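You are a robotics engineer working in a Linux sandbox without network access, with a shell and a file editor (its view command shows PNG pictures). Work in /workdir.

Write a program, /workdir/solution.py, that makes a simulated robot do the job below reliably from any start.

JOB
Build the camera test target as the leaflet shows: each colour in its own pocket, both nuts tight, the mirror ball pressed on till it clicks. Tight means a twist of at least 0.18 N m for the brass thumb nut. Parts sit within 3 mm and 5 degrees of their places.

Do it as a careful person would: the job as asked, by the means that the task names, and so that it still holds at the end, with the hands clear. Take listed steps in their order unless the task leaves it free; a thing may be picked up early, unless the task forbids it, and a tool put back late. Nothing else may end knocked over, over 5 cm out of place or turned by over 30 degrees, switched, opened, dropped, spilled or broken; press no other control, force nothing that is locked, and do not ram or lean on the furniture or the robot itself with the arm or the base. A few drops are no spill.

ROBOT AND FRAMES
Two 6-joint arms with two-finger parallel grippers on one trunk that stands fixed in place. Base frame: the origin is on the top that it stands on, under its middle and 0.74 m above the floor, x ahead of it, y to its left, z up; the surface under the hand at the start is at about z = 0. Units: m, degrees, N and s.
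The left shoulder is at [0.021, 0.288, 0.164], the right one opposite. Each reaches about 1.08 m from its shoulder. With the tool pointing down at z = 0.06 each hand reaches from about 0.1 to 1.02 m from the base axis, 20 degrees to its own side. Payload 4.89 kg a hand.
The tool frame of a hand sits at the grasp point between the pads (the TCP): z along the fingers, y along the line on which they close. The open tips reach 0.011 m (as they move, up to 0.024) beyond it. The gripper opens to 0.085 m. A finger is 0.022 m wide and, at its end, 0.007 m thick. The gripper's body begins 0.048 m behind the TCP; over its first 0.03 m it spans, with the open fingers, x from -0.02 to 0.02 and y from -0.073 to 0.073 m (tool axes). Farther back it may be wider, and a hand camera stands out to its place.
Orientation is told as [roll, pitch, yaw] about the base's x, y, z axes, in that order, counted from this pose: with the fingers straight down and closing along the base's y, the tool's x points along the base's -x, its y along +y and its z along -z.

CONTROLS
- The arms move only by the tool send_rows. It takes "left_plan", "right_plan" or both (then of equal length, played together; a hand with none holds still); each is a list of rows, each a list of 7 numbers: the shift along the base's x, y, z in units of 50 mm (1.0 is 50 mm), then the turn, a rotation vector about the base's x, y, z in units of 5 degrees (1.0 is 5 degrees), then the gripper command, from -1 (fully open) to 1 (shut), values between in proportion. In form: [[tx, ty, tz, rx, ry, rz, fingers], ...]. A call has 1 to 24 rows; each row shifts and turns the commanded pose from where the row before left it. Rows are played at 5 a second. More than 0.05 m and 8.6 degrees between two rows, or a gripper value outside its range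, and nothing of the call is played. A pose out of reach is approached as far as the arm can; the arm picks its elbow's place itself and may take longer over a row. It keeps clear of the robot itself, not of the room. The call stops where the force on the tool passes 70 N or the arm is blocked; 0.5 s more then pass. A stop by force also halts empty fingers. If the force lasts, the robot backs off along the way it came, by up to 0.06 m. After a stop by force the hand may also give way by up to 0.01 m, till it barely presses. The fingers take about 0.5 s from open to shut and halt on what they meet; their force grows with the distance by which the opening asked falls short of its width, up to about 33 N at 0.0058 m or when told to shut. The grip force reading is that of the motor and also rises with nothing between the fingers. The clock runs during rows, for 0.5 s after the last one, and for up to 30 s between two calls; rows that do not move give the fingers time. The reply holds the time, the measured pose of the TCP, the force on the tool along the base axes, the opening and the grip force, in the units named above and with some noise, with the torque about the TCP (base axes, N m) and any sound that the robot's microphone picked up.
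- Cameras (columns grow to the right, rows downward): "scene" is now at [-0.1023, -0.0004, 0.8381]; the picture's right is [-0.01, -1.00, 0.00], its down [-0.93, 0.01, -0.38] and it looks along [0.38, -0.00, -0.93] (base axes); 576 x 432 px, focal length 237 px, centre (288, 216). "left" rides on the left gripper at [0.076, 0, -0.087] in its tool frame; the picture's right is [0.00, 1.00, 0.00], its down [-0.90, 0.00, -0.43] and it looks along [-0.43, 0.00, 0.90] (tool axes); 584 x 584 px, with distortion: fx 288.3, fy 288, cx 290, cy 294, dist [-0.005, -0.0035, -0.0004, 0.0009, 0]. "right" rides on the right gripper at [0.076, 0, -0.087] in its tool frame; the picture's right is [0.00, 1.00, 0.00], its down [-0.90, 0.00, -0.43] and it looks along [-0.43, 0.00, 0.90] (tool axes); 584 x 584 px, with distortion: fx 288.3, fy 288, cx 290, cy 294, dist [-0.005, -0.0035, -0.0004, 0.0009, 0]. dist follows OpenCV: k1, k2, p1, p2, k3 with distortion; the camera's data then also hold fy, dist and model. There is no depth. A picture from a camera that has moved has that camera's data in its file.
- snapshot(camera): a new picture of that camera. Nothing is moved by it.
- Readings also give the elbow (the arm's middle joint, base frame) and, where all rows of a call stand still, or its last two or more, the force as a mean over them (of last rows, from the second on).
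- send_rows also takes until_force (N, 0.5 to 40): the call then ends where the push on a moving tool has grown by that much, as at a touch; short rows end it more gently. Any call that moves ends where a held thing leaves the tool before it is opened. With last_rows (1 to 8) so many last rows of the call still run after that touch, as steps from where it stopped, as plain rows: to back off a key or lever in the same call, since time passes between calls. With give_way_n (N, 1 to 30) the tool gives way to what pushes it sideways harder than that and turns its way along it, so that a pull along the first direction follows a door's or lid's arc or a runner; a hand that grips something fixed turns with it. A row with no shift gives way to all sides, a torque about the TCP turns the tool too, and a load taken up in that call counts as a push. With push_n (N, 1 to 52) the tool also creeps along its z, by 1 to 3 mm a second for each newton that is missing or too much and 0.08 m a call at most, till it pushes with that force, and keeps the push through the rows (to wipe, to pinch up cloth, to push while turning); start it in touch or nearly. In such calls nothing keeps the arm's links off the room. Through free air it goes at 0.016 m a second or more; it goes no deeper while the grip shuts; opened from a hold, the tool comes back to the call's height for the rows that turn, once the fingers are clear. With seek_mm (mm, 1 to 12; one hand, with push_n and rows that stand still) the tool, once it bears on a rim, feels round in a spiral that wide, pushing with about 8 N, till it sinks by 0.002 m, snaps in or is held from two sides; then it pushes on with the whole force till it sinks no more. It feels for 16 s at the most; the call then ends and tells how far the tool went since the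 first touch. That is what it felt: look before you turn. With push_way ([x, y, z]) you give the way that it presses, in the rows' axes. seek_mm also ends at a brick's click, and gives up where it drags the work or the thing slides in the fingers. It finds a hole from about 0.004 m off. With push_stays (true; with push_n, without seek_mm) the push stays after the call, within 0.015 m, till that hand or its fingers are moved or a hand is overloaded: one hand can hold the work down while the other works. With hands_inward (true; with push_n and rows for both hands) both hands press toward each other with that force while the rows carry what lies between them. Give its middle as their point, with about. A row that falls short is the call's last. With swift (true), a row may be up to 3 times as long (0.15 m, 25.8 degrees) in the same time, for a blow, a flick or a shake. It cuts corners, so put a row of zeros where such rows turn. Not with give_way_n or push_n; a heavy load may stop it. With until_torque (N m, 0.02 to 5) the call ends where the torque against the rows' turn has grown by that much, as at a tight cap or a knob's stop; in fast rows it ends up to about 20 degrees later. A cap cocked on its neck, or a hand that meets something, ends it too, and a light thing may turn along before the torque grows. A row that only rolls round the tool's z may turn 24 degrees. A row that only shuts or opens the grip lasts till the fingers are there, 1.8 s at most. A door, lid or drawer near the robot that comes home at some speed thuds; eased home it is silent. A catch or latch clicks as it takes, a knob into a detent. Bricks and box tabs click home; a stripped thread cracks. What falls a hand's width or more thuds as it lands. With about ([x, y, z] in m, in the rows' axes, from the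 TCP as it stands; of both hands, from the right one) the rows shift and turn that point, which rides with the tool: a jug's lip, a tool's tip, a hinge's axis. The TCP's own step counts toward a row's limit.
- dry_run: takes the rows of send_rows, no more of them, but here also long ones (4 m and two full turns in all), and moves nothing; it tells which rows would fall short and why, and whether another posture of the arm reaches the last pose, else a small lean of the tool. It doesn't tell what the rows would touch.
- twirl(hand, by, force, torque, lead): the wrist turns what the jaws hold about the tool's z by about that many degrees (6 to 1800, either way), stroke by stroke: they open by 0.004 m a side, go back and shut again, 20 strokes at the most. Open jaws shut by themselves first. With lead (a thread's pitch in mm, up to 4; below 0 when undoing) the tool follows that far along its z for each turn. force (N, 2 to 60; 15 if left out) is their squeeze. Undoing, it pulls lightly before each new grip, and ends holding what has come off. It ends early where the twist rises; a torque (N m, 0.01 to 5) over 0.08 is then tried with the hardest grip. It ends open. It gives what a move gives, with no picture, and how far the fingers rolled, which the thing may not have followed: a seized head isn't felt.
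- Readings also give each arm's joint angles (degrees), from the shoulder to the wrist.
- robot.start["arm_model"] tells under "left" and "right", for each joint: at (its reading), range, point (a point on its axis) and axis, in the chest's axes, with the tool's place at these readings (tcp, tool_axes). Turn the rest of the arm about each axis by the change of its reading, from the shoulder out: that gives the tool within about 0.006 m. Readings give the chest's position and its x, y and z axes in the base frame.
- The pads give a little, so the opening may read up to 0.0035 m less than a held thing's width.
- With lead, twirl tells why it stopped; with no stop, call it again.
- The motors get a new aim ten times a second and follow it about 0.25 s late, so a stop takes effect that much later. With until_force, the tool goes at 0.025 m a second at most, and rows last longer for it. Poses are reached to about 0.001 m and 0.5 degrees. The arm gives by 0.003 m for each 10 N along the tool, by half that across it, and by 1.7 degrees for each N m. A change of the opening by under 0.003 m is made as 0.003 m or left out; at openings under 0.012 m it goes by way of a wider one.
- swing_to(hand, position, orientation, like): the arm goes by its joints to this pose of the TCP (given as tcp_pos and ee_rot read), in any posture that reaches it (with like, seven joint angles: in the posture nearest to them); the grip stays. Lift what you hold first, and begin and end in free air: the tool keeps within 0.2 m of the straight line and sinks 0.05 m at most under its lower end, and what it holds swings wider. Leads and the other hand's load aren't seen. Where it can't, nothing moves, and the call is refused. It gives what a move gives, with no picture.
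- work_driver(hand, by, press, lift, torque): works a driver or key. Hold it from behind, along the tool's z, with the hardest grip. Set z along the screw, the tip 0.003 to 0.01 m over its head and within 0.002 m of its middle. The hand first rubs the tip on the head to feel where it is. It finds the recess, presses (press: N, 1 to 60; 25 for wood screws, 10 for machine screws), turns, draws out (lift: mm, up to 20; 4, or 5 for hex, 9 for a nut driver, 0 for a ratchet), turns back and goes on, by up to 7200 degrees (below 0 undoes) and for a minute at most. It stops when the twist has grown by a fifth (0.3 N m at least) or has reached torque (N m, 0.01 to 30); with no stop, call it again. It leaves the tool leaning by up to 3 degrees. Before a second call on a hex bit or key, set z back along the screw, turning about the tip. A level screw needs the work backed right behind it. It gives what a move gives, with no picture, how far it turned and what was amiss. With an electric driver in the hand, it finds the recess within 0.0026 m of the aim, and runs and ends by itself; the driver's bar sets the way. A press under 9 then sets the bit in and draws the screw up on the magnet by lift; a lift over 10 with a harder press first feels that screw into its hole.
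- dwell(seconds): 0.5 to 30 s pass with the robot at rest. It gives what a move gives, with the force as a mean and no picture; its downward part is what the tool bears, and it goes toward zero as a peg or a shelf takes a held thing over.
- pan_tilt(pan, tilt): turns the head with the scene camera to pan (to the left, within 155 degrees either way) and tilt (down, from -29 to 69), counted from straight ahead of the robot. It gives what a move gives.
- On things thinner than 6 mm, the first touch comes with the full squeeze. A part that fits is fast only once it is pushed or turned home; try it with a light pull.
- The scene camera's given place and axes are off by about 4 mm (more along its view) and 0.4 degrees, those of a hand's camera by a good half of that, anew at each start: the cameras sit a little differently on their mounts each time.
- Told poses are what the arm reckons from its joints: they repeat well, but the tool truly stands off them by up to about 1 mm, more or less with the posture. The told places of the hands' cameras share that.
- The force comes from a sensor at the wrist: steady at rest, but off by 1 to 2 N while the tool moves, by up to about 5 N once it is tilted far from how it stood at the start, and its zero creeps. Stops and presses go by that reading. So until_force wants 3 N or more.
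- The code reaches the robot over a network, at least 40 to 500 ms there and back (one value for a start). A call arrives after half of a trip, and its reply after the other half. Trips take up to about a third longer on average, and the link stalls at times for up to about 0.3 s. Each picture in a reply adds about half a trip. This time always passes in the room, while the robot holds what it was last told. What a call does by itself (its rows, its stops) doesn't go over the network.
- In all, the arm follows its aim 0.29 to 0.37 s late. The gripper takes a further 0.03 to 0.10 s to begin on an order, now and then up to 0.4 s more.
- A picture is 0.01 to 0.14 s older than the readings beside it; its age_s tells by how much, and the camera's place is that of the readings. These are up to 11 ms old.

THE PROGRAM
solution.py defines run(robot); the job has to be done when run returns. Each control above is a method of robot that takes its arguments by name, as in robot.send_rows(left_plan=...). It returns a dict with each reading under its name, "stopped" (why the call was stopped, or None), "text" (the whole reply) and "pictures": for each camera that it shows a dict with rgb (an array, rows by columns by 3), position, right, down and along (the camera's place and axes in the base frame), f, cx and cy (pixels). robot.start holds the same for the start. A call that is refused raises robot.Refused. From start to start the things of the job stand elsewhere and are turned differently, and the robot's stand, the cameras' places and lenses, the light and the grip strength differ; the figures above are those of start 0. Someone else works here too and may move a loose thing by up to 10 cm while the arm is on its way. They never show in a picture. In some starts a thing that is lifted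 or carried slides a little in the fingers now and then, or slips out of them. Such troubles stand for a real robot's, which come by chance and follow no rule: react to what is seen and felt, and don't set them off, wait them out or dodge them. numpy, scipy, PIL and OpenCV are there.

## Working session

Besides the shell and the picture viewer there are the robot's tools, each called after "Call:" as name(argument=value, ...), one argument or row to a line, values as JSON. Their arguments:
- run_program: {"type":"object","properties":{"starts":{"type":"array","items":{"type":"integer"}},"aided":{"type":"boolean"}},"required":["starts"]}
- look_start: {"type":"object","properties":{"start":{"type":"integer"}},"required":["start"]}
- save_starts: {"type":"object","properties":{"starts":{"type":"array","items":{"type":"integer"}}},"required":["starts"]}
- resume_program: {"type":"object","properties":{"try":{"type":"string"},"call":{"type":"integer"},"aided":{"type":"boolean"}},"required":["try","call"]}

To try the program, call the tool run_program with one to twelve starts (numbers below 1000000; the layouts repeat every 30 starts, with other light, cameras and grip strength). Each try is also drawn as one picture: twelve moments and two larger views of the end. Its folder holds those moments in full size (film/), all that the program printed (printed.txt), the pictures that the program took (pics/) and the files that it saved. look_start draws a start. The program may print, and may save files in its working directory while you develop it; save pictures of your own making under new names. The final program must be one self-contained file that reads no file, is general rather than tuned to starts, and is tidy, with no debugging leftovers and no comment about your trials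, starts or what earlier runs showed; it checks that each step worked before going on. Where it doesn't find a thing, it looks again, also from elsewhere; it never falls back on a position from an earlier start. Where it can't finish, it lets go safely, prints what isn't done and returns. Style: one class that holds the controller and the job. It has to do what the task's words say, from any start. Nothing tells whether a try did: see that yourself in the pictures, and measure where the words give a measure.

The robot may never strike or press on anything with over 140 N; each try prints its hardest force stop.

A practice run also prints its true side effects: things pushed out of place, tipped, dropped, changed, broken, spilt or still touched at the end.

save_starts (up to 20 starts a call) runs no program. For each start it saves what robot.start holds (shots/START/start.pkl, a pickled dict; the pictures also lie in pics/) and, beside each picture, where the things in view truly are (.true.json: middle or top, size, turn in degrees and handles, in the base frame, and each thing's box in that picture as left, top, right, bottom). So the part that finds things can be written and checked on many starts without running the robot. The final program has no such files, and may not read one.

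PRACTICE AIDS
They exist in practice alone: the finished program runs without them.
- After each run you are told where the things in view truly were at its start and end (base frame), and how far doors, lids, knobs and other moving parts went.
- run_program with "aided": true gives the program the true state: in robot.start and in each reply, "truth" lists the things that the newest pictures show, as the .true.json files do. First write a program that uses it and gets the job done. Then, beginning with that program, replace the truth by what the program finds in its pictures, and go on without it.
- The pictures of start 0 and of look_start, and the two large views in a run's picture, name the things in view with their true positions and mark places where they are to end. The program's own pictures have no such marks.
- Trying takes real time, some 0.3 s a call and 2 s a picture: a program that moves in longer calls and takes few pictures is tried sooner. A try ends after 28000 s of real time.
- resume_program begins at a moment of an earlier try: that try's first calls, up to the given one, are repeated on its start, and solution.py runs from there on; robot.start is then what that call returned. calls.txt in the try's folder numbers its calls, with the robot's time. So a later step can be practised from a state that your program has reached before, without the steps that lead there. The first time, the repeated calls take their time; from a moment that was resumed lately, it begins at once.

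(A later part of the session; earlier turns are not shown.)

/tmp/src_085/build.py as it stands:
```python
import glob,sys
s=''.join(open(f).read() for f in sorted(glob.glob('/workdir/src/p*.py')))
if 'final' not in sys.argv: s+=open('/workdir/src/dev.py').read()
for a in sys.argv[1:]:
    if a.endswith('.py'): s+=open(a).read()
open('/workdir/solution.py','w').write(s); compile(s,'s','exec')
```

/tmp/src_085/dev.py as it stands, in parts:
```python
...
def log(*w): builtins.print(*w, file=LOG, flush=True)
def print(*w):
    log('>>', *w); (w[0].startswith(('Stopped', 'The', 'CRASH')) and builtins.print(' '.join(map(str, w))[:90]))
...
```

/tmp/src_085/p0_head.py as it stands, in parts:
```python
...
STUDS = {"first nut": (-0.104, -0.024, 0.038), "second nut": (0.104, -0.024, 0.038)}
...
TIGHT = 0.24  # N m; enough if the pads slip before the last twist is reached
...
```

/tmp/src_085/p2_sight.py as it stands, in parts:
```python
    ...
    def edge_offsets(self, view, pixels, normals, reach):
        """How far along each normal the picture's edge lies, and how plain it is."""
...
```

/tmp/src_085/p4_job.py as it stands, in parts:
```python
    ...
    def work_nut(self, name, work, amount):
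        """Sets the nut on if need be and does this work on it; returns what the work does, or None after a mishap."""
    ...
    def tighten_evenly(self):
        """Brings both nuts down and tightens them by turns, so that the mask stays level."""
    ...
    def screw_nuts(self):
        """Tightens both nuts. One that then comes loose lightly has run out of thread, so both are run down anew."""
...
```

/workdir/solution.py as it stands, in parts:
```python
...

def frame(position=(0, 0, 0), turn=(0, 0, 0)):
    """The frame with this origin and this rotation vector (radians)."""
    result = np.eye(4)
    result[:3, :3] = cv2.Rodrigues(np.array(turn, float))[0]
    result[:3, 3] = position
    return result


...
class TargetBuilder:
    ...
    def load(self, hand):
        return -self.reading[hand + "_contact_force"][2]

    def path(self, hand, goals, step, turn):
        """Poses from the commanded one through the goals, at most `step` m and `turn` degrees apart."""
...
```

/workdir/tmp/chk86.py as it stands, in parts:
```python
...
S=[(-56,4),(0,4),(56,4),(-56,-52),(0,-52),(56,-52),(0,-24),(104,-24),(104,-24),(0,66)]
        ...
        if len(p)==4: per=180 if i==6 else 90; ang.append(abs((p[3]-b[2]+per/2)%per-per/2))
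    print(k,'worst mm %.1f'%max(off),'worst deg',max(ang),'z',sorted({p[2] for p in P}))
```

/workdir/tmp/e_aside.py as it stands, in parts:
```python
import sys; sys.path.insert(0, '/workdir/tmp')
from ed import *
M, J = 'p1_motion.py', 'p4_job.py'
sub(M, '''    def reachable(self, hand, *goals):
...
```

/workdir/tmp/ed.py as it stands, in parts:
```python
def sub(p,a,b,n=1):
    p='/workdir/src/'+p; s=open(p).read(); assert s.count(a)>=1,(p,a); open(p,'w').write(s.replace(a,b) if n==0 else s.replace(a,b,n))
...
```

View /workdir/runs/086_start229/film.png

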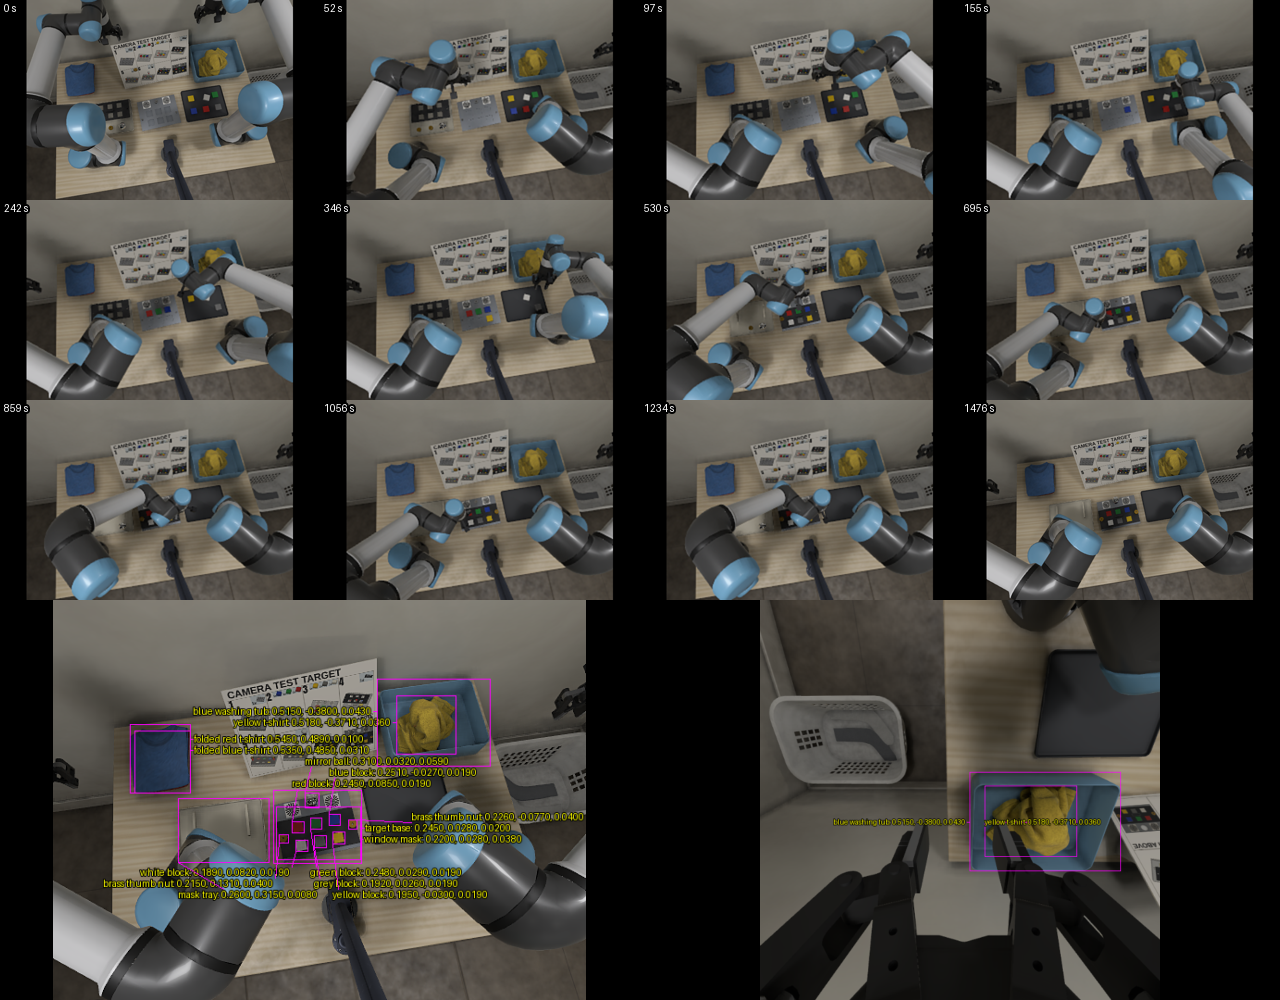

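View /workdir/runs/086_start228/film.png

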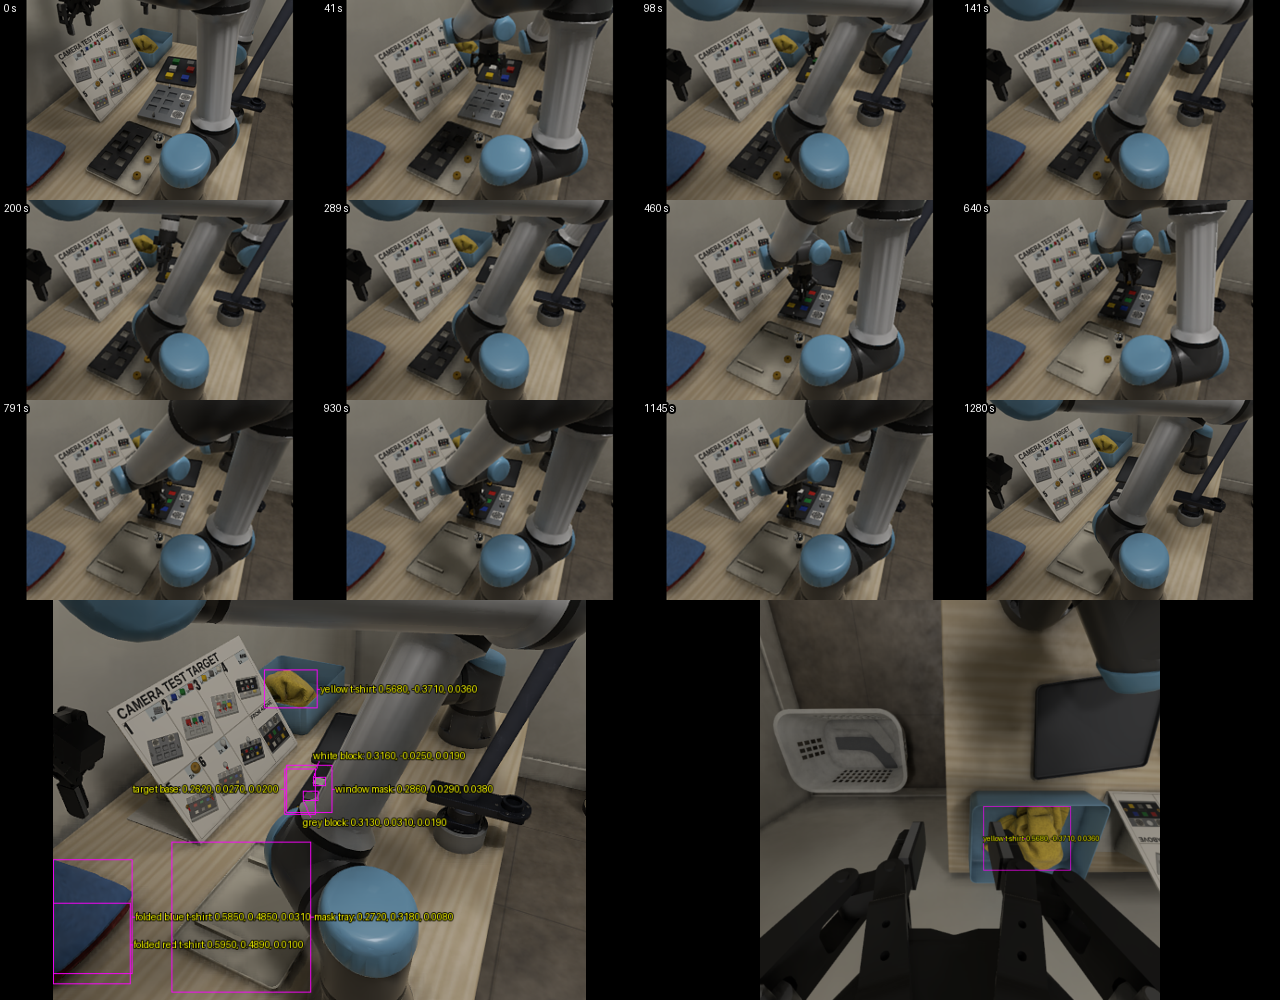

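```bash
cd /workdir; python3 - <<'E'
import ast,re,collections
s=open('solution.py').read(); t=ast.parse(s)
names=set()
for n in ast.walk(t):
    if isinstance(n,(ast.FunctionDef,ast.ClassDef)): names.add(n.name)
    if isinstance(n,(ast.Import,ast.ImportFrom)): names|={a.asname or a.name for a in n.names}
for n in t.body:
    if isinstance(n,ast.Assign): names|={x.id for x in n.targets if isinstance(x,ast.Name)}
print('defined but unused:',[n for n in names if len(re.findall(r'\b'+n+r'\b',s))<2])
for f in ast.walk(t):
    if isinstance(f,ast.FunctionDef):
        st={n.id for n in ast.walk(f) if isinstance(n,ast.Name) and isinstance(n.ctx,ast.Store)}|{a.arg for a in f.args.args}
        ld={n.id for n in ast.walk(f) if isinstance(n,ast.Name) and isinstance(n.ctx,ast.Load)}
        u=st-ld-{'_','self'}
        if u: print(f.name,u)
at=collections.Counter(n.attr for n in ast.walk(t) if isinstance(n,ast.Attribute) and isinstance(n.ctx,ast.Load))
print('attrs never read:',{n.attr for n in ast.walk(t) if isinstance(n,ast.Attribute) and isinstance(n.ctx,ast.Store)}-set(at))
kw={k.arg for n in ast.walk(t) if isinstance(n,ast.Call) and getattr(n.func,'id','')=='SimpleNamespace' for k in n.keywords}
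print('fields never read:',kw-set(at))
E
grep -n "least_squares" solution.py src/*.py; sed -n 1525,1541p solution.py; grep -n "def agreement" -A12 solution.py
```

```text
defined but unused: ['least_squares', '__init__']
agreement {'plain'}
attrs never read: set()
fields never read: {None}
solution.py:12:from scipy.optimize import least_squares, linear_sum_assignment
src/p0_head.py:12:from scipy.optimize import least_squares, linear_sum_assignment
            if waiting:
                raise RuntimeError(f"the {waiting[0]} isn't tight")

    def screw_nuts(self):
        """Tightens both nuts. One that then comes loose lightly has run out of thread, so both are run down anew."""
        self.tighten_evenly()
        for _ in range(3):
            held = {name: self.work_nut(name, self.clamps, TIGHT) for name in STUDS}
            if all(held.values()):
                return
            if None not in held.values():
                for name in sorted(STUDS, key=held.get):
                    print(f"{name}: it is eased off to level the mask")
                    self.turns[name] = TIGHT_TURNS if held[name] else FREE_TURNS - 0.1
                    self.work_nut(name, self.spin, FREE_TURNS - 1.8)
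            self.tighten_evenly()

626:    def agreement(self, view, kind, place):
627-        """How well the picture's edges run along the outline (1 at best), and the share of it in view."""
628-        outline, pixels, normals, share = self.visible_edges(view, self.camera(view), kind, place)
629-        if len(outline) < 6:
630-            return 0.0, 0.0
631-        offsets, plain = self.edge_offsets(view, pixels, normals, 1.5)
632-        tangents = np.c_[normals[:, 1], -normals[:, 0]]
633-        across, along = (((self.sample(view.image, pixels + way) - self.sample(view.image, pixels - way)) ** 2).sum(1)
634-                         for way in (normals, tangents))
635-        return float(np.mean((across - along) / (across + along + 60) * np.exp(-0.5 * (offsets / 1.2) ** 2))), share
636-
637-    def fit(self, views, kind, place, spread, reaches=(4, 2.5, 1.5, 1.5), pivot=None, calibrate=False):
638-        """Moves the place till the part's outline lies on the pictures' edges.
```

```bash
cd /workdir; cat > tmp/e_tidy.py <<'E'
import sys; sys.path.insert(0, '/workdir/tmp')
from ed import *
sub('p0_head.py', 'import least_squares, linear_sum_assignment', 'import linear_sum_assignment')
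sub('p2_sight.py', 'offsets, plain = self.edge_offsets(view, pixels, normals, 1.5)', 'offsets, _ = self.edge_offsets(view, pixels, normals, 1.5)')
sub('p4_job.py', '''        self.tighten_evenly()
        for _ in range(3):
            held = {name: self.work_nut(name, self.clamps, TIGHT) for name in STUDS}
            if all(held.values()):
                return
            if None not in held.values():
''', '''        held = {}
        for _ in range(4):
            if held and None not in held.values():
''')
sub('p4_job.py', '''FREE_TURNS - 1.8)
            self.tighten_evenly()
''', '''FREE_TURNS - 1.8)
            self.tighten_evenly()
            held = {name: self.work_nut(name, self.clamps, TIGHT) for name in STUDS}
            if all(held.values()):
                return
        raise RuntimeError("the nuts don't stay tight")
''')
E
python3 tmp/e_tidy.py && python3 src/build.py final && diff tmp/solution_final_085.py solution.py; grep -n "def screw_nuts" -A15 solution.py
python3 - <<'E'
import sys; sys.path.insert(0,'/workdir')
import solution as S, io, contextlib
def trial(script):
    j=S.TargetBuilder.__new__(S.TargetBuilder); j.turns={}; log=[]; it=iter(script)
    j.tighten_evenly=lambda: log.append('T')
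    j.work_nut=lambda n,w,a: (log.append('c'),next(it))[1] if w.__name__=='clamps' else log.append('e')
    with contextlib.redirect_stdout(io.StringIO()):
        try: j.screw_nuts()
        except RuntimeError as e: log.append(' '+str(e))
    return ''.join(log)
for s in ([True]*2,[True,False,True,True],[None,True,True,True],[True,False]*4): print(s[:4],trial(s))
E
rm -rf __pycache__; cp solution.py tmp/solution_final_097.py; rm -rf /tmp/src_097; cp -r src /tmp/src_097
```

```text
12c12
< from scipy.optimize import least_squares, linear_sum_assignment
---
> from scipy.optimize import linear_sum_assignment
631c631
<         offsets, plain = self.edge_offsets(view, pixels, normals, 1.5)
---
>         offsets, _ = self.edge_offsets(view, pixels, normals, 1.5)
1530,1535c1530,1532
<         self.tighten_evenly()
<         for _ in range(3):
<             held = {name: self.work_nut(name, self.clamps, TIGHT) for name in STUDS}
<             if all(held.values()):
<                 return
<             if None not in held.values():
---
>         held = {}
>         for _ in range(4):
>             if held and None not in held.values():
1540a1538,1541
>             held = {name: self.work_nut(name, self.clamps, TIGHT) for name in STUDS}
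>             if all(held.values()):
>                 return
>         raise RuntimeError("the nuts don't stay tight")
1528:    def screw_nuts(self):
1529-        """Tightens both nuts. One that then comes loose lightly has run out of thread, so both are run down anew."""
1530-        held = {}
1531-        for _ in range(4):
1532-            if held and None not in held.values():
1533-                for name in sorted(STUDS, key=held.get):
1534-                    print(f"{name}: it is eased off to level the mask")
1535-                    self.turns[name] = TIGHT_TURNS if held[name] else FREE_TURNS - 0.1
1536-                    self.work_nut(name, self.spin, FREE_TURNS - 1.8)
1537-            self.tighten_evenly()
1538-            held = {name: self.work_nut(name, self.clamps, TIGHT) for name in STUDS}
1539-            if all(held.values()):
1540-                return
1541-        raise RuntimeError("the nuts don't stay tight")
1542-
1543-    # ---------------------------------------------------------------- the job
[True, True] Tcc
[True, False, True, True] TcceeTcc
[None, True, True, True] TccTcc
[True, False, True, False] TcceeTcceeTcceeTcc the nuts don't stay tight
```

Call:
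run_program(
  starts=[233,234,235,236,237,238,239,240,241,242],
)

```text
start 233: the program ran to its end; ended at 1358 s after 859 calls; force stops 0; side effects: none; picture: runs/097_start233/film.png
truly, at the start (base frame, m): target base middle [0.314, 0.075, 0.02], turned 9.0 degrees; red block middle [0.256, -0.215, 0.013], turned 32.0 degrees; green block middle [0.36, -0.286, 0.013], turned -85.0 degrees; blue block middle [0.268, -0.141, 0.013], turned -85.0 degrees; white block middle [0.353, -0.21, 0.013], turned -85.0 degrees; grey block middle [0.28, -0.292, 0.013], turned -85.0 degrees; yellow block middle [0.347, -0.134, 0.013], turned -85.0 degrees; window mask middle [0.334, 0.316, 0.024], turned 89.0 degrees; brass thumb nut middle [0.22, 0.439, 0.012], turned -90.0 degrees; brass thumb nut middle [0.22, 0.369, 0.012], turned -90.0 degrees; mirror ball middle [0.217, 0.294, 0.035], turned -90.0 degrees; target leaflet middle [0.6, 0.07, 0.133], turned -91.0 degrees; yellow t-shirt middle [0.568, -0.321, 0.036], its own corners (two of the hem, then the upper outer ends) [[0.489, -0.325, 0.005], [0.561, -0.317, 0.005], [0.617, -0.419, 0.005], [0.513, -0.244, 0.005]], the middle of its top edge [0.652, -0.344, 0.009], 20% lying open; mask tray middle [0.284, 0.364, 0.008], turned -90.0 degrees; blue washing tub middle [0.565, -0.33, 0.043], turned -90.0 degrees; folded blue t-shirt middle [0.585, 0.535, 0.031], turned -89.0 degrees
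truly, at the end (base frame, m): target base middle [0.313, 0.075, 0.02], turned 8.0 degrees; red block middle [0.257, 0.07, 0.019], turned 8.0 degrees; green block middle [0.312, 0.078, 0.019], turned -82.0 degrees; blue block middle [0.368, 0.087, 0.019], turned -82.0 degrees; white block middle [0.266, 0.015, 0.019], turned -82.0 degrees; grey block middle [0.32, 0.023, 0.019], turned -82.0 degrees; yellow block middle [0.376, 0.031, 0.019], turned -82.0 degrees; window mask middle [0.316, 0.05, 0.038], turned -172.0 degrees; brass thumb nut middle [0.42, 0.067, 0.04], turned -176.0 degrees; brass thumb nut middle [0.214, 0.036, 0.04], turned 127.0 degrees; mirror ball middle [0.303, 0.14, 0.059], turned 165.0 degrees; mask tray middle [0.285, 0.364, 0.008], turned -90.0 degrees; folded blue t-shirt middle [0.585, 0.535, 0.031], turned -89.0 degrees; folded red t-shirt middle [0.595, 0.539, 0.01], turned -91.0 degrees
red block: it isn't where it was
The camera test target is built.

start 234: the program ran to its end; ended at 1525 s after 896 calls; force stops 0; side effects: none; picture: runs/097_start234/film.png
truly, at the start (base frame, m): target base middle [0.286, 0.032, 0.02], turned 108.0 degrees; red block middle [0.218, -0.275, 0.013], turned -125.0 degrees; green block middle [0.311, -0.344, 0.013], turned -93.0 degrees; blue block middle [0.24, -0.188, 0.013], turned -93.0 degrees; white block middle [0.318, -0.247, 0.013], turned 18.0 degrees; grey block middle [0.231, -0.34, 0.013], turned -93.0 degrees; yellow block middle [0.32, -0.193, 0.013], turned -93.0 degrees; window mask middle [0.298, 0.315, 0.025], turned -90.0 degrees; brass thumb nut middle [0.196, 0.39, 0.012], turned -90.0 degrees; brass thumb nut middle [0.196, 0.32, 0.012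], turned -90.0 degrees; mirror ball middle [0.192, 0.245, 0.035], turned -90.0 degrees; target leaflet middle [0.553, 0.047, 0.133], turned -92.0 degrees; yellow t-shirt middle [0.518, -0.371, 0.036], its own corners (two of the hem, then the upper outer ends) [[0.439, -0.375, 0.005], [0.511, -0.367, 0.005], [0.567, -0.469, 0.005], [0.463, -0.294, 0.005]], the middle of its top edge [0.602, -0.394, 0.009], 20% lying open; blue washing tub middle [0.515, -0.38, 0.043], turned -90.0 degrees; folded blue t-shirt middle [0.535, 0.485, 0.031], turned -89.0 degrees; block tray middle [0.275, -0.266, 0.006], turned -93.0 degrees
truly, at the end (base frame, m): target base middle [0.288, 0.03, 0.02], turned 108.0 degrees; red block middle [0.302, -0.024, 0.019], turned -162.0 degrees; green block middle [0.284, 0.029, 0.019], turned -72.0 degrees; blue block middle [0.267, 0.082, 0.019], turned -72.0 degrees; white block middle [0.355, -0.006, 0.019], turned 18.0 degrees; grey block middle [0.337, 0.046, 0.019], turned -71.0 degrees; yellow block middle [0.319, 0.1, 0.019], turned -162.0 degrees; window mask middle [0.311, 0.038, 0.038], turned -72.0 degrees; brass thumb nut middle [0.343, -0.061, 0.04], turned 165.0 degrees; brass thumb nut middle [0.278, 0.136, 0.04], turned 151.0 degrees; mirror ball middle [0.225, 0.009, 0.059], turned 178.0 degrees; folded blue t-shirt middle [0.535, 0.485, 0.031], turned -89.0 degrees; folded red t-shirt middle [0.545, 0.489, 0.01], turned -91.0 degrees; yellow t-shirt middle [0.518, -0.371, 0.036], its own corners (two of the hem, then the upper outer ends) [[0.439, -0.375, 0.005], [0.511, -0.367, 0.005], [0.567, -0.469, 0.005], [0.463, -0.294, 0.005]], the middle of its top edge [0.602, -0.394, 0.009], 20% lying open; blue washing tub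 middle [0.515, -0.38, 0.043], turned -90.0 degrees; mask tray middle [0.26, 0.315, 0.008], turned -90.0 degrees
blue block: it isn't where it was
The camera test target is built.

start 235: the program ran to its end; ended at 1256 s after 831 calls; force stops 0; side effects: none; picture: runs/097_start235/film.png
truly, at the start (base frame, m): target base middle [0.317, 0.078, 0.02], turned -167.0 degrees; red block middle [0.262, -0.21, 0.013], turned -170.0 degrees; green block middle [0.355, -0.277, 0.013], turned -86.0 degrees; blue block middle [0.266, -0.13, 0.013], turned -86.0 degrees; white block middle [0.35, -0.201, 0.013], turned -86.0 degrees; grey block middle [0.275, -0.282, 0.013], turned -86.0 degrees; yellow block middle [0.345, -0.125, 0.013], turned -86.0 degrees; window mask middle [0.334, 0.363, 0.025], turned -90.0 degrees; brass thumb nut middle [0.232, 0.438, 0.012], turned -90.0 degrees; brass thumb nut middle [0.232, 0.368, 0.012], turned -90.0 degrees; mirror ball middle [0.228, 0.293, 0.035], turned -90.0 degrees; yellow t-shirt middle [0.568, -0.321, 0.036], its own corners (two of the hem, then the upper outer ends) [[0.489, -0.325, 0.005], [0.561, -0.317, 0.005], [0.617, -0.419, 0.005], [0.513, -0.244, 0.005]], the middle of its top edge [0.652, -0.344, 0.009], 20% lying open; blue washing tub middle [0.565, -0.33, 0.043], turned -90.0 degrees; target leaflet middle [0.581, 0.068, 0.133], turned -94.0 degrees; folded blue t-shirt middle [0.585, 0.535, 0.031], turned -89.0 degrees; folded red t-shirt middle [0.595, 0.539, 0.01], turned -91.0 degrees
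truly, at the end (base frame, m): target base middle [0.313, 0.078, 0.02], turned -168.0 degrees; red block middle [0.368, 0.086, 0.019], turned -168.0 degrees; green block middle [0.314, 0.075, 0.019], turned -78.0 degrees; blue block middle [0.259, 0.062, 0.019], turned -78.0 degrees; white block middle [0.357, 0.141, 0.019], turned -78.0 degrees; grey block middle [0.302, 0.129, 0.019], turned -78.0 degrees; yellow block middle [0.247, 0.117, 0.019], turned -78.0 degrees; window mask middle [0.307, 0.102, 0.038], turned 12.0 degrees; brass thumb nut middle [0.206, 0.08, 0.04], turned -174.0 degrees; brass thumb nut middle [0.409, 0.124, 0.04], turned 133.0 degrees; mirror ball middle [0.327, 0.014, 0.059], turned 165.0 degrees; mask tray middle [0.295, 0.363, 0.008], turned -90.0 degrees; folded blue t-shirt middle [0.585, 0.535, 0.031], turned -89.0 degrees; folded red t-shirt middle [0.595, 0.539, 0.01], turned -91.0 degrees
The camera test target is built.

start 236: the program ran to its end; ended at 1237 s after 850 calls; force stops 0; side effects: none; picture: runs/097_start236/film.png
truly, at the start (base frame, m): target base middle [0.2, 0.038, 0.02], turned -89.0 degrees; red block middle [0.213, -0.265, 0.013], turned -179.0 degrees; green block middle [0.312, -0.343, 0.013], turned -89.0 degrees; blue block middle [0.23, -0.192, 0.013], turned -89.0 degrees; white block middle [0.311, -0.267, 0.013], turned -89.0 degrees; grey block middle [0.232, -0.344, 0.013], turned -89.0 degrees; yellow block middle [0.31, -0.191, 0.013], turned -89.0 degrees; window mask middle [0.298, 0.315, 0.025], turned -90.0 degrees; brass thumb nut middle [0.196, 0.39, 0.012], turned -90.0 degrees; brass thumb nut middle [0.196, 0.32, 0.012], turned -90.0 degrees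; mirror ball middle [0.192, 0.245, 0.035], turned -90.0 degrees; yellow t-shirt middle [0.518, -0.371, 0.036], its own corners (two of the hem, then the upper outer ends) [[0.439, -0.375, 0.005], [0.511, -0.367, 0.005], [0.567, -0.469, 0.005], [0.463, -0.294, 0.005]], the middle of its top edge [0.602, -0.394, 0.009], 20% lying open; target leaflet middle [0.526, 0.013, 0.133], turned -98.0 degrees; blue washing tub middle [0.515, -0.38, 0.043], turned -90.0 degrees; block tray middle [0.271, -0.268, 0.006], turned -89.0 degrees; folded blue t-shirt middle [0.535, 0.485, 0.031], turned -89.0 degrees
truly, at the end (base frame, m): target base middle [0.197, 0.039, 0.02], turned -89.0 degrees; red block middle [0.2, 0.095, 0.019], turned -179.0 degrees; green block middle [0.201, 0.039, 0.019], turned -89.0 degrees; blue block middle [0.202, -0.016, 0.019], turned -89.0 degrees; white block middle [0.143, 0.094, 0.019], turned -179.0 degrees; grey block middle [0.145, 0.038, 0.019], turned -89.0 degrees; yellow block middle [0.146, -0.017, 0.019], turned -89.0 degrees; window mask middle [0.173, 0.038, 0.038], turned -89.0 degrees; brass thumb nut middle [0.171, 0.142, 0.04], turned 157.0 degrees; brass thumb nut middle [0.175, -0.066, 0.04], turned 151.0 degrees; mirror ball middle [0.263, 0.04, 0.059], turned 180.0 degrees; folded blue t-shirt middle [0.535, 0.485, 0.031], turned -89.0 degrees; folded red t-shirt middle [0.545, 0.489, 0.01], turned -91.0 degrees; yellow t-shirt middle [0.518, -0.371, 0.036], its own corners (two of the hem, then the upper outer ends) [[0.439, -0.375, 0.005], [0.511, -0.367, 0.005], [0.567, -0.469, 0.005], [0.463, -0.294, 0.005]], the middle of its top edge [0.602, -0.394, 0.009], 20% lying open; blue washing tub middle [0.515, -0.38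, 0.043], turned -90.0 degrees; mask tray middle [0.26, 0.315, 0.008], turned -90.0 degrees
white block: it isn't in the fingers
white block: it isn't in the fingers
white block: no way there is in reach
The camera test target is built.

start 237: the program ran to its end; ended at 1231 s after 857 calls; force stops 0; side effects: none; picture: runs/097_start237/film.png
truly, at the start (base frame, m): target base middle [0.274, -0.019, 0.02], turned -103.0 degrees; red block middle [0.262, -0.334, 0.013], turned 91.0 degrees; green block middle [0.335, -0.394, 0.013], turned -87.0 degrees; blue block middle [0.248, -0.246, 0.013], turned -87.0 degrees; white block middle [0.331, -0.318, 0.013], turned -87.0 degrees; grey block middle [0.255, -0.398, 0.013], turned -87.0 degrees; yellow block middle [0.327, -0.242, 0.013], turned -87.0 degrees; window mask middle [0.333, 0.29, 0.025], turned 88.0 degrees; brass thumb nut middle [0.212, 0.344, 0.012], turned -91.0 degrees; brass thumb nut middle [0.21, 0.274, 0.012], turned -91.0 degrees; mirror ball middle [0.204, 0.199, 0.035], turned -91.0 degrees; yellow t-shirt middle [0.568, -0.42, 0.036], its own corners (two of the hem, then the upper outer ends) [[0.489, -0.425, 0.005], [0.561, -0.417, 0.005], [0.617, -0.519, 0.005], [0.513, -0.344, 0.005]], the middle of its top edge [0.652, -0.443, 0.009], 20% lying open; blue washing tub middle [0.565, -0.43, 0.043], turned -90.0 degrees; target leaflet middle [0.553, 0.03, 0.133], turned -97.0 degrees; block tray middle [0.291, -0.32, 0.006], turned -87.0 degrees; folded blue t-shirt middle [0.585, 0.436, 0.031], turned -89.0 degrees
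truly, at the end (base frame, m): target base middle [0.273, -0.017, 0.02], turned -104.0 degrees; red block middle [0.29, 0.037, 0.019], turned 76.0 degrees; green block middle [0.276, -0.018, 0.019], turned -104.0 degrees; blue block middle [0.263, -0.072, 0.019], turned -104.0 degrees; white block middle [0.235, 0.05, 0.019], turned -104.0 degrees; grey block middle [0.222, -0.005, 0.019], turned -104.0 degrees; yellow block middle [0.208, -0.059, 0.019], turned -104.0 degrees; window mask middle [0.249, -0.011, 0.038], turned -104.0 degrees; brass thumb nut middle [0.225, -0.113, 0.04], turned 137.0 degrees; brass thumb nut middle [0.274, 0.09, 0.04], turned 146.0 degrees; mirror ball middle [0.337, -0.033, 0.059], turned -135.0 degrees; yellow t-shirt middle [0.568, -0.42, 0.036], its own corners (two of the hem, then the upper outer ends) [[0.489, -0.425, 0.005], [0.561, -0.417, 0.005], [0.617, -0.519, 0.005], [0.513, -0.344, 0.005]], the middle of its top edge [0.652, -0.443, 0.009], 20% lying open; blue washing tub middle [0.565, -0.43, 0.043], turned -90.0 degrees; folded blue t-shirt middle [0.585, 0.436, 0.031], turned -89.0 degrees; block tray middle [0.291, -0.32, 0.006], turned -87.0 degrees
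The camera test target is built.

start 238: the program ran to its end; ended at 1145 s after 757 calls; force stops 0; side effects: none; picture: runs/097_start238/film.png
truly, at the start (base frame, m): target base middle [0.291, 0.01, 0.02], turned 177.0 degrees; red block middle [0.275, -0.297, 0.013], turned -95.0 degrees; green block middle [0.348, -0.379, 0.013], turned -95.0 degrees; blue block middle [0.282, -0.221, 0.013], turned -95.0 degrees; white block middle [0.368, -0.307, 0.013], turned 32.0 degrees; grey block middle [0.269, -0.372, 0.013], turned -95.0 degrees; yellow block middle [0.361, -0.228, 0.013], turned -95.0 degrees; window mask middle [0.348, 0.265, 0.025], turned -90.0 degrees; brass thumb nut middle [0.246, 0.34, 0.012], turned -90.0 degrees; brass thumb nut middle [0.246, 0.27, 0.012], turned -90.0 degrees; mirror ball middle [0.242, 0.195, 0.035], turned -90.0 degrees; yellow t-shirt middle [0.568, -0.421, 0.036], its own corners (two of the hem, then the upper outer ends) [[0.489, -0.425, 0.005], [0.561, -0.417, 0.005], [0.617, -0.519, 0.005], [0.513, -0.344, 0.005]], the middle of its top edge [0.652, -0.444, 0.009], 20% lying open; blue washing tub middle [0.565, -0.43, 0.043], turned -90.0 degrees; target leaflet middle [0.576, 0.001, 0.133], turned -94.0 degrees; folded blue t-shirt middle [0.585, 0.435, 0.031], turned -89.0 degrees; mask tray middle [0.31, 0.265, 0.008], turned -90.0 degrees
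truly, at the end (base frame, m): target base middle [0.289, 0.012, 0.02], turned 177.0 degrees; red block middle [0.345, 0.005, 0.019], turned -93.0 degrees; green block middle [0.289, 0.008, 0.019], turned -93.0 degrees; blue block middle [0.233, 0.011, 0.019], turned -93.0 degrees; white block middle [0.349, 0.061, 0.019], turned -3.0 degrees; grey block middle [0.293, 0.064, 0.019], turned -93.0 degrees; yellow block middle [0.237, 0.067, 0.019], turned -93.0 degrees; window mask middle [0.292, 0.036, 0.038], turned -3.0 degrees; brass thumb nut middle [0.394, 0.03, 0.04], turned -178.0 degrees; brass thumb nut middle [0.187, 0.041, 0.04], turned 147.0 degrees; mirror ball middle [0.286, -0.054, 0.059], turned -105.0 degrees; yellow t-shirt middle [0.568, -0.421, 0.036], its own corners (two of the hem, then the upper outer ends) [[0.489, -0.425, 0.005], [0.561, -0.417, 0.005], [0.617, -0.519, 0.005], [0.513, -0.344, 0.005]], the middle of its top edge [0.652, -0.444, 0.009], 20% lying open; blue washing tub middle [0.565, -0.43, 0.043], turned -90.0 degrees; folded blue t-shirt middle [0.585, 0.435, 0.031], turned -89.0 degrees
The camera test target is built.

start 239: the program ran to its end; ended at 1132 s after 732 calls; force stops 0; side effects: none; picture: runs/097_start239/film.png
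truly, at the start (base frame, m): target base middle [0.251, -0.021, 0.02], turned -153.0 degrees; red block middle [0.262, -0.299, 0.013], turned -12.0 degrees; green block middle [0.354, -0.38, 0.013], turned -91.0 degrees; blue block middle [0.278, -0.226, 0.013], turned -91.0 degrees; white block middle [0.356, -0.304, 0.013], turned -91.0 degrees; grey block middle [0.274, -0.378, 0.013], turned -91.0 degrees; yellow block middle [0.358, -0.228, 0.013], turned -91.0 degrees; window mask middle [0.338, 0.264, 0.025], turned -94.0 degrees; brass thumb nut middle [0.241, 0.345, 0.012], turned -94.0 degrees; brass thumb nut middle [0.237, 0.275, 0.012], turned -94.0 degrees; mirror ball middle [0.228, 0.201, 0.035], turned -94.0 degrees; target leaflet middle [0.579, 0.006, 0.133], turned -92.0 degrees; yellow t-shirt middle [0.568, -0.42, 0.036], its own corners (two of the hem, then the upper outer ends) [[0.489, -0.425, 0.005], [0.561, -0.417, 0.005], [0.617, -0.519, 0.005], [0.513, -0.344, 0.005]], the middle of its top edge [0.652, -0.443, 0.009], 20% lying open; blue washing tub middle [0.565, -0.43, 0.043], turned -90.0 degrees; block tray middle [0.316, -0.303, 0.006], turned -91.0 degrees; mask tray middle [0.3, 0.266, 0.008], turned -94.0 degrees
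truly, at the end (base frame, m): target base middle [0.251, -0.022, 0.02], turned -153.0 degrees; red block middle [0.302, 0.0, 0.019], turned 27.0 degrees; green block middle [0.252, -0.025, 0.019], turned -63.0 degrees; blue block middle [0.202, -0.05, 0.019], turned -63.0 degrees; white block middle [0.277, 0.05, 0.019], turned -63.0 degrees; grey block middle [0.227, 0.025, 0.019], turned -63.0 degrees; yellow block middle [0.177, 0.0, 0.019], turned -63.0 degrees; window mask middle [0.239, 0.0, 0.038], turned 27.0 degrees; brass thumb nut middle [0.333, 0.046, 0.04], turned 131.0 degrees; mirror ball middle [0.28, -0.081, 0.059], turned -139.0 degrees; yellow t-shirt middle [0.568, -0.42, 0.036], its own corners (two of the hem, then the upper outer ends) [[0.489, -0.425, 0.005], [0.561, -0.417, 0.005], [0.617, -0.519, 0.005], [0.513, -0.344, 0.005]], the middle of its top edge [0.652, -0.443, 0.009], 20% lying open; blue washing tub middle [0.565, -0.43, 0.043], turned -90.0 degrees; folded blue t-shirt middle [0.585, 0.436, 0.031], turned -89.0 degrees; block tray middle [0.316, -0.303, 0.006], turned -91.0 degrees
The camera test target is built.

start 240: the program ran to its end; ended at 1682 s after 1186 calls; force stops 0; side effects: none; picture: runs/097_start240/film.png
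truly, at the start (base frame, m): target base middle [0.23, 0.019, 0.02], turned -93.0 degrees; green block middle [0.311, -0.347, 0.013], turned -91.0 degrees; blue block middle [0.233, -0.194, 0.013], turned -91.0 degrees; white block middle [0.318, -0.258, 0.013], turned 151.0 degrees; yellow block middle [0.313, -0.195, 0.013], turned -91.0 degrees; window mask middle [0.298, 0.315, 0.025], turned -90.0 degrees; brass thumb nut middle [0.196, 0.39, 0.012], turned -90.0 degrees; brass thumb nut middle [0.196, 0.32, 0.012], turned -90.0 degrees; mirror ball middle [0.192, 0.245, 0.035], turned -90.0 degrees; target leaflet middle [0.518, 0.042, 0.133], turned -95.0 degrees; yellow t-shirt middle [0.518, -0.37, 0.036], its own corners (two of the hem, then the upper outer ends) [[0.439, -0.375, 0.005], [0.511, -0.367, 0.005], [0.567, -0.469, 0.005], [0.463, -0.294, 0.005]], the middle of its top edge [0.602, -0.393, 0.009], 20% lying open; blue washing tub middle [0.515, -0.38, 0.043], turned -90.0 degrees; folded blue t-shirt middle [0.535, 0.486, 0.031], turned -89.0 degrees; mask tray middle [0.26, 0.315, 0.008], turned -90.0 degrees; block tray middle [0.272, -0.27, 0.006], turned -91.0 degrees; folded red t-shirt middle [0.545, 0.49, 0.01], turned -91.0 degrees
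truly, at the end (base frame, m): target base middle [0.227, 0.019, 0.02], turned -93.0 degrees; red block middle [0.234, 0.075, 0.019], turned 87.0 degrees; green block middle [0.231, 0.02, 0.019], turned 87.0 degrees; blue block middle [0.228, -0.036, 0.019], turned -93.0 degrees; white block middle [0.177, 0.077, 0.019], turned 177.0 degrees; grey block middle [0.175, 0.022, 0.019], turned 177.0 degrees; yellow block middle [0.172, -0.034, 0.019], turned -93.0 degrees; window mask middle [0.202, 0.02, 0.038], turned -93.0 degrees; brass thumb nut middle [0.208, 0.124, 0.04], turned 156.0 degrees; brass thumb nut middle [0.199, -0.083, 0.04], turned 179.0 degrees; mirror ball middle [0.293, 0.016, 0.059], turned 180.0 degrees; folded blue t-shirt middle [0.535, 0.486, 0.031], turned -89.0 degrees; folded red t-shirt middle [0.545, 0.49, 0.01], turned -91.0 degrees; yellow t-shirt middle [0.518, -0.37, 0.036], its own corners (two of the hem, then the upper outer ends) [[0.439, -0.375, 0.005], [0.511, -0.367, 0.005], [0.567, -0.469, 0.005], [0.463, -0.294, 0.005]], the middle of its top edge [0.602, -0.393, 0.009], 20% lying open; blue washing tub middle [0.515, -0.38, 0.043], turned -90.0 degrees; mask tray middle [0.26, 0.315, 0.008], turned -90.0 degrees
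green block: the hand stopped on its way (stopped in row 8 (right hand): the held thing left the tool; the commanded pose is now the measured one)
green block: it isn't where it was
green block: it isn't where it was
green block: it isn't where it was
green block: it isn't where it was
green block: it has to be set upright first
grey block: it isn't in the fingers
mask: the hand stopped on its way (stopped in row 4 (left hand): the held thing left the tool; the commanded pose is now the measured one)
second nut: the hand stopped on its way (stopped in row 5 (left hand): the held thing left the tool; the commanded pose is now the measured one)
The camera test target is built.

start 241: the program ran to its end; ended at 1226 s after 847 calls; force stops 0; side effects: none; picture: runs/097_start241/film.png
truly, at the start (base frame, m): target base middle [0.251, -0.023, 0.02], turned -98.0 degrees; red block middle [0.289, -0.332, 0.013], turned 104.0 degrees; green block middle [0.349, -0.384, 0.013], turned -86.0 degrees; blue block middle [0.258, -0.238, 0.013], turned -86.0 degrees; white block middle [0.344, -0.308, 0.013], turned -86.0 degrees; grey block middle [0.27, -0.39, 0.013], turned -86.0 degrees; yellow block middle [0.338, -0.232, 0.013], turned -86.0 degrees; window mask middle [0.353, 0.305, 0.025], turned -94.0 degrees; brass thumb nut middle [0.228, 0.333, 0.012], turned -83.0 degrees; brass thumb nut middle [0.237, 0.263, 0.012], turned -83.0 degrees; mirror ball middle [0.243, 0.188, 0.035], turned -83.0 degrees; yellow t-shirt middle [0.568, -0.421, 0.036], its own corners (two of the hem, then the upper outer ends) [[0.489, -0.425, 0.005], [0.561, -0.417, 0.005], [0.617, -0.519, 0.005], [0.513, -0.344, 0.005]], the middle of its top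 edge [0.652, -0.444, 0.009], 20% lying open; target leaflet middle [0.568, -0.023, 0.133], turned -98.0 degrees; blue washing tub middle [0.565, -0.43, 0.043], turned -90.0 degrees; block tray middle [0.304, -0.311, 0.006], turned -86.0 degrees; folded blue t-shirt middle [0.585, 0.435, 0.031], turned -89.0 degrees
truly, at the end (base frame, m): target base middle [0.251, -0.02, 0.02], turned -98.0 degrees; red block middle [0.262, 0.035, 0.019], turned 82.0 degrees; green block middle [0.254, -0.02, 0.019], turned -98.0 degrees; blue block middle [0.247, -0.076, 0.019], turned -98.0 degrees; white block middle [0.206, 0.043, 0.019], turned -97.0 degrees; grey block middle [0.199, -0.012, 0.019], turned -97.0 degrees; yellow block middle [0.192, -0.068, 0.019], turned -98.0 degrees; window mask middle [0.226, -0.015, 0.038], turned -98.0 degrees; brass thumb nut middle [0.213, -0.12, 0.04], turned 157.0 degrees; brass thumb nut middle [0.241, 0.087, 0.04], turned 145.0 degrees; mirror ball middle [0.316, -0.029, 0.059], turned -98.0 degrees; yellow t-shirt middle [0.568, -0.421, 0.036], its own corners (two of the hem, then the upper outer ends) [[0.489, -0.425, 0.005], [0.561, -0.417, 0.005], [0.617, -0.519, 0.005], [0.513, -0.344, 0.005]], the middle of its top edge [0.652, -0.444, 0.009], 20% lying open; blue washing tub middle [0.565, -0.43, 0.043], turned -90.0 degrees; folded blue t-shirt middle [0.585, 0.435, 0.031], turned -89.0 degrees; block tray middle [0.304, -0.311, 0.006], turned -86.0 degrees
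The camera test target is built.

start 242: the program ran to its end; ended at 1365 s after 847 calls; force stops 0; side effects: none; picture: runs/097_start242/film.png
truly, at the start (base frame, m): target base middle [0.226, -0.058, 0.02], turned 167.0 degrees; red block middle [0.232, -0.349, 0.013], turned -99.0 degrees; green block middle [0.299, -0.416, 0.013], turned -84.0 degrees; blue block middle [0.204, -0.272, 0.013], turned -84.0 degrees; white block middle [0.291, -0.34, 0.013], turned -84.0 degrees; grey block middle [0.219, -0.424, 0.013], turned -84.0 degrees; yellow block middle [0.284, -0.265, 0.013], turned -84.0 degrees; window mask middle [0.28, 0.21, 0.025], turned -99.0 degrees; mirror ball middle [0.164, 0.157, 0.035], turned -99.0 degrees; target leaflet middle [0.521, -0.055, 0.133], turned -80.0 degrees; mask tray middle [0.242, 0.216, 0.008], turned -99.0 degrees
truly, at the end (base frame, m): target base middle [0.226, -0.058, 0.02], turned 166.0 degrees; red block middle [0.28, -0.074, 0.019], turned -104.0 degrees; green block middle [0.225, -0.061, 0.019], turned -104.0 degrees; blue block middle [0.171, -0.048, 0.019], turned -104.0 degrees; white block middle [0.292, -0.02, 0.019], turned -104.0 degrees; grey block middle [0.238, -0.007, 0.019], turned -104.0 degrees; yellow block middle [0.184, 0.006, 0.019], turned -104.0 degrees; window mask middle [0.232, -0.034, 0.038], turned -14.0 degrees; brass thumb nut middle [0.131, -0.01, 0.04], turned 179.0 degrees; brass thumb nut middle [0.333, -0.059, 0.04], turned 146.0 degrees; mirror ball middle [0.21, -0.122, 0.059], turned -113.0 degrees; yellow t-shirt middle [0.518, -0.47, 0.036], its own corners (two of the hem, then the upper outer ends) [[0.439, -0.475, 0.005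], [0.511, -0.467, 0.005], [0.567, -0.569, 0.005], [0.463, -0.394, 0.005]], the middle of its top edge [0.602, -0.493, 0.009], 20% lying open; blue washing tub middle [0.515, -0.48, 0.043], turned -90.0 degrees; folded blue t-shirt middle [0.535, 0.386, 0.031], turned -89.0 degrees; block tray middle [0.252, -0.344, 0.006], turned -84.0 degrees; folded red t-shirt middle [0.545, 0.39, 0.01], turned -91.0 degrees
white block: it isn't where it was
The camera test target is built.
```

```bash
cd /workdir
python3 - <<'E'
import re
s=open('/workdir/tmp/chk86.py').read()
D='''D={
233:[(313,75,8),(257,70,19,8),(312,78,19,-82),(368,87,19,-82),(266,15,19,-82),(320,23,19,-82),(376,31,19,-82),(316,50,38,-172),(420,67,40),(214,36,40),(303,140,59)],
234:[(288,30,108),(302,-24,19,-162),(284,29,19,-72),(267,82,19,-72),(355,-6,19,18),(337,46,19,-71),(319,100,19,-162),(311,38,38,-72),(343,-61,40),(278,136,40),(225,9,59)],
235:[(313,78,-168),(368,86,19,-168),(314,75,19,-78),(259,62,19,-78),(357,141,19,-78),(302,129,19,-78),(247,117,19,-78),(307,102,38,12),(206,80,40),(409,124,40),(327,14,59)],
236:[(197,39,-89),(200,95,19,-179),(201,39,19,-89),(202,-16,19,-89),(143,94,19,-179),(145,38,19,-89),(146,-17,19,-89),(173,38,38,-89),(171,142,40),(175,-66,40),(263,40,59)],
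237:[(273,-17,-104),(290,37,19,76),(276,-18,19,-104),(263,-72,19,-104),(235,50,19,-104),(222,-5,19,-104),(208,-59,19,-104),(249,-11,38,-104),(225,-113,40),(274,90,40),(337,-33,59)],
238:[(289,12,177),(345,5,19,-93),(289,8,19,-93),(233,11,19,-93),(349,61,19,-3),(293,64,19,-93),(237,67,19,-93),(292,36,38,-3),(394,30,40),(187,41,40),(286,-54,59)],
239:[(251,-22,-153),(302,0,19,27),(252,-25,19,-63),(202,-50,19,-63),(277,50,19,-63),(227,25,19,-63),(177,0,19,-63),(239,0,38,27),(333,46,40),None,(280,-81,59)],
240:[(227,19,-93),(234,75,19,87),(231,20,19,87),(228,-36,19,-93),(177,77,19,177),(175,22,19,177),(172,-34,19,-93),(202,20,38,-93),(208,124,40),(199,-83,40),(293,16,59)],
241:[(251,-20,-98),(262,35,19,82),(254,-20,19,-98),(247,-76,19,-98),(206,43,19,-97),(199,-12,19,-97),(192,-68,19,-98),(226,-15,38,-98),(213,-120,40),(241,87,40),(316,-29,59)],
242:[(226,-58,166),(280,-74,19,-104),(225,-61,19,-104),(171,-48,19,-104),(292,-20,19,-104),(238,-7,19,-104),(184,6,19,-104),(232,-34,38,-14),(131,-10,40),(333,-59,40),(210,-122,59)]}
'''
s=s[:s.index('D={')]+D+s[s.index('S=['):]
s=s.replace("        u=R@","        if p is None: continue\n        u=R@").replace("for p in P}","for p in P if p}")
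exec(s)
from PIL import Image, ImageDraw
import glob, json, numpy as np
out=Image.new('RGB',(1600,1200))
ends={233:(313,75),234:(288,30),235:(313,78),236:(197,39),237:(273,-17),238:(289,12),239:(251,-22),240:(227,19),241:(251,-20),242:(226,-58)}
def last(s,k):
    return sorted(glob.glob(f'/workdir/runs/097_start{s}/pics/*_left.png'),key=lambda f:int(f.split('/')[-1].split('_')[0]))[-k]
for i,(s,k) in enumerate([(s,1) for s in ends]+[(239,2),(240,2)]):
    f=last(s,k); c=json.load(open(f[:-3]+'json')); d=np.r_[ends[s],20]/1e3-c['position']
    u=c['cx']+c['f']*d@c['right']/(d@c['along']); v=c['cy']+c['f']*d@c['down']/(d@c['along'])
    im=Image.open(f).convert('RGB').crop((int(u-210),int(v-210),int(u+210),int(v+210))).resize((400,400),Image.LANCZOS)
    ImageDraw.Draw(im).text((5,5),str(s),fill='yellow'); out.paste(im,(400*(i%4),400*(i//4)))
out.save('/workdir/tmp/ends97.png')
E
```

```text
233 worst mm 1.5 worst deg 0.0 z [19, 38, 40, 59]
234 worst mm 1.3 worst deg 1.0 z [19, 38, 40, 59]
235 worst mm 1.2 worst deg 0.0 z [19, 38, 40, 59]
236 worst mm 1.0 worst deg 0.0 z [19, 38, 40, 59]
237 worst mm 1.1 worst deg 0.0 z [19, 38, 40, 59]
238 worst mm 1.7 worst deg 0.0 z [19, 38, 40, 59]
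239 worst mm 1.3 worst deg 0.0 z [19, 38, 40, 59]
240 worst mm 1.5 worst deg 0.0 z [19, 38, 40, 59]
241 worst mm 2.1 worst deg 1.0 z [19, 38, 40, 59]
242 worst mm 1.6 worst deg 0.0 z [19, 38, 40, 59]
```

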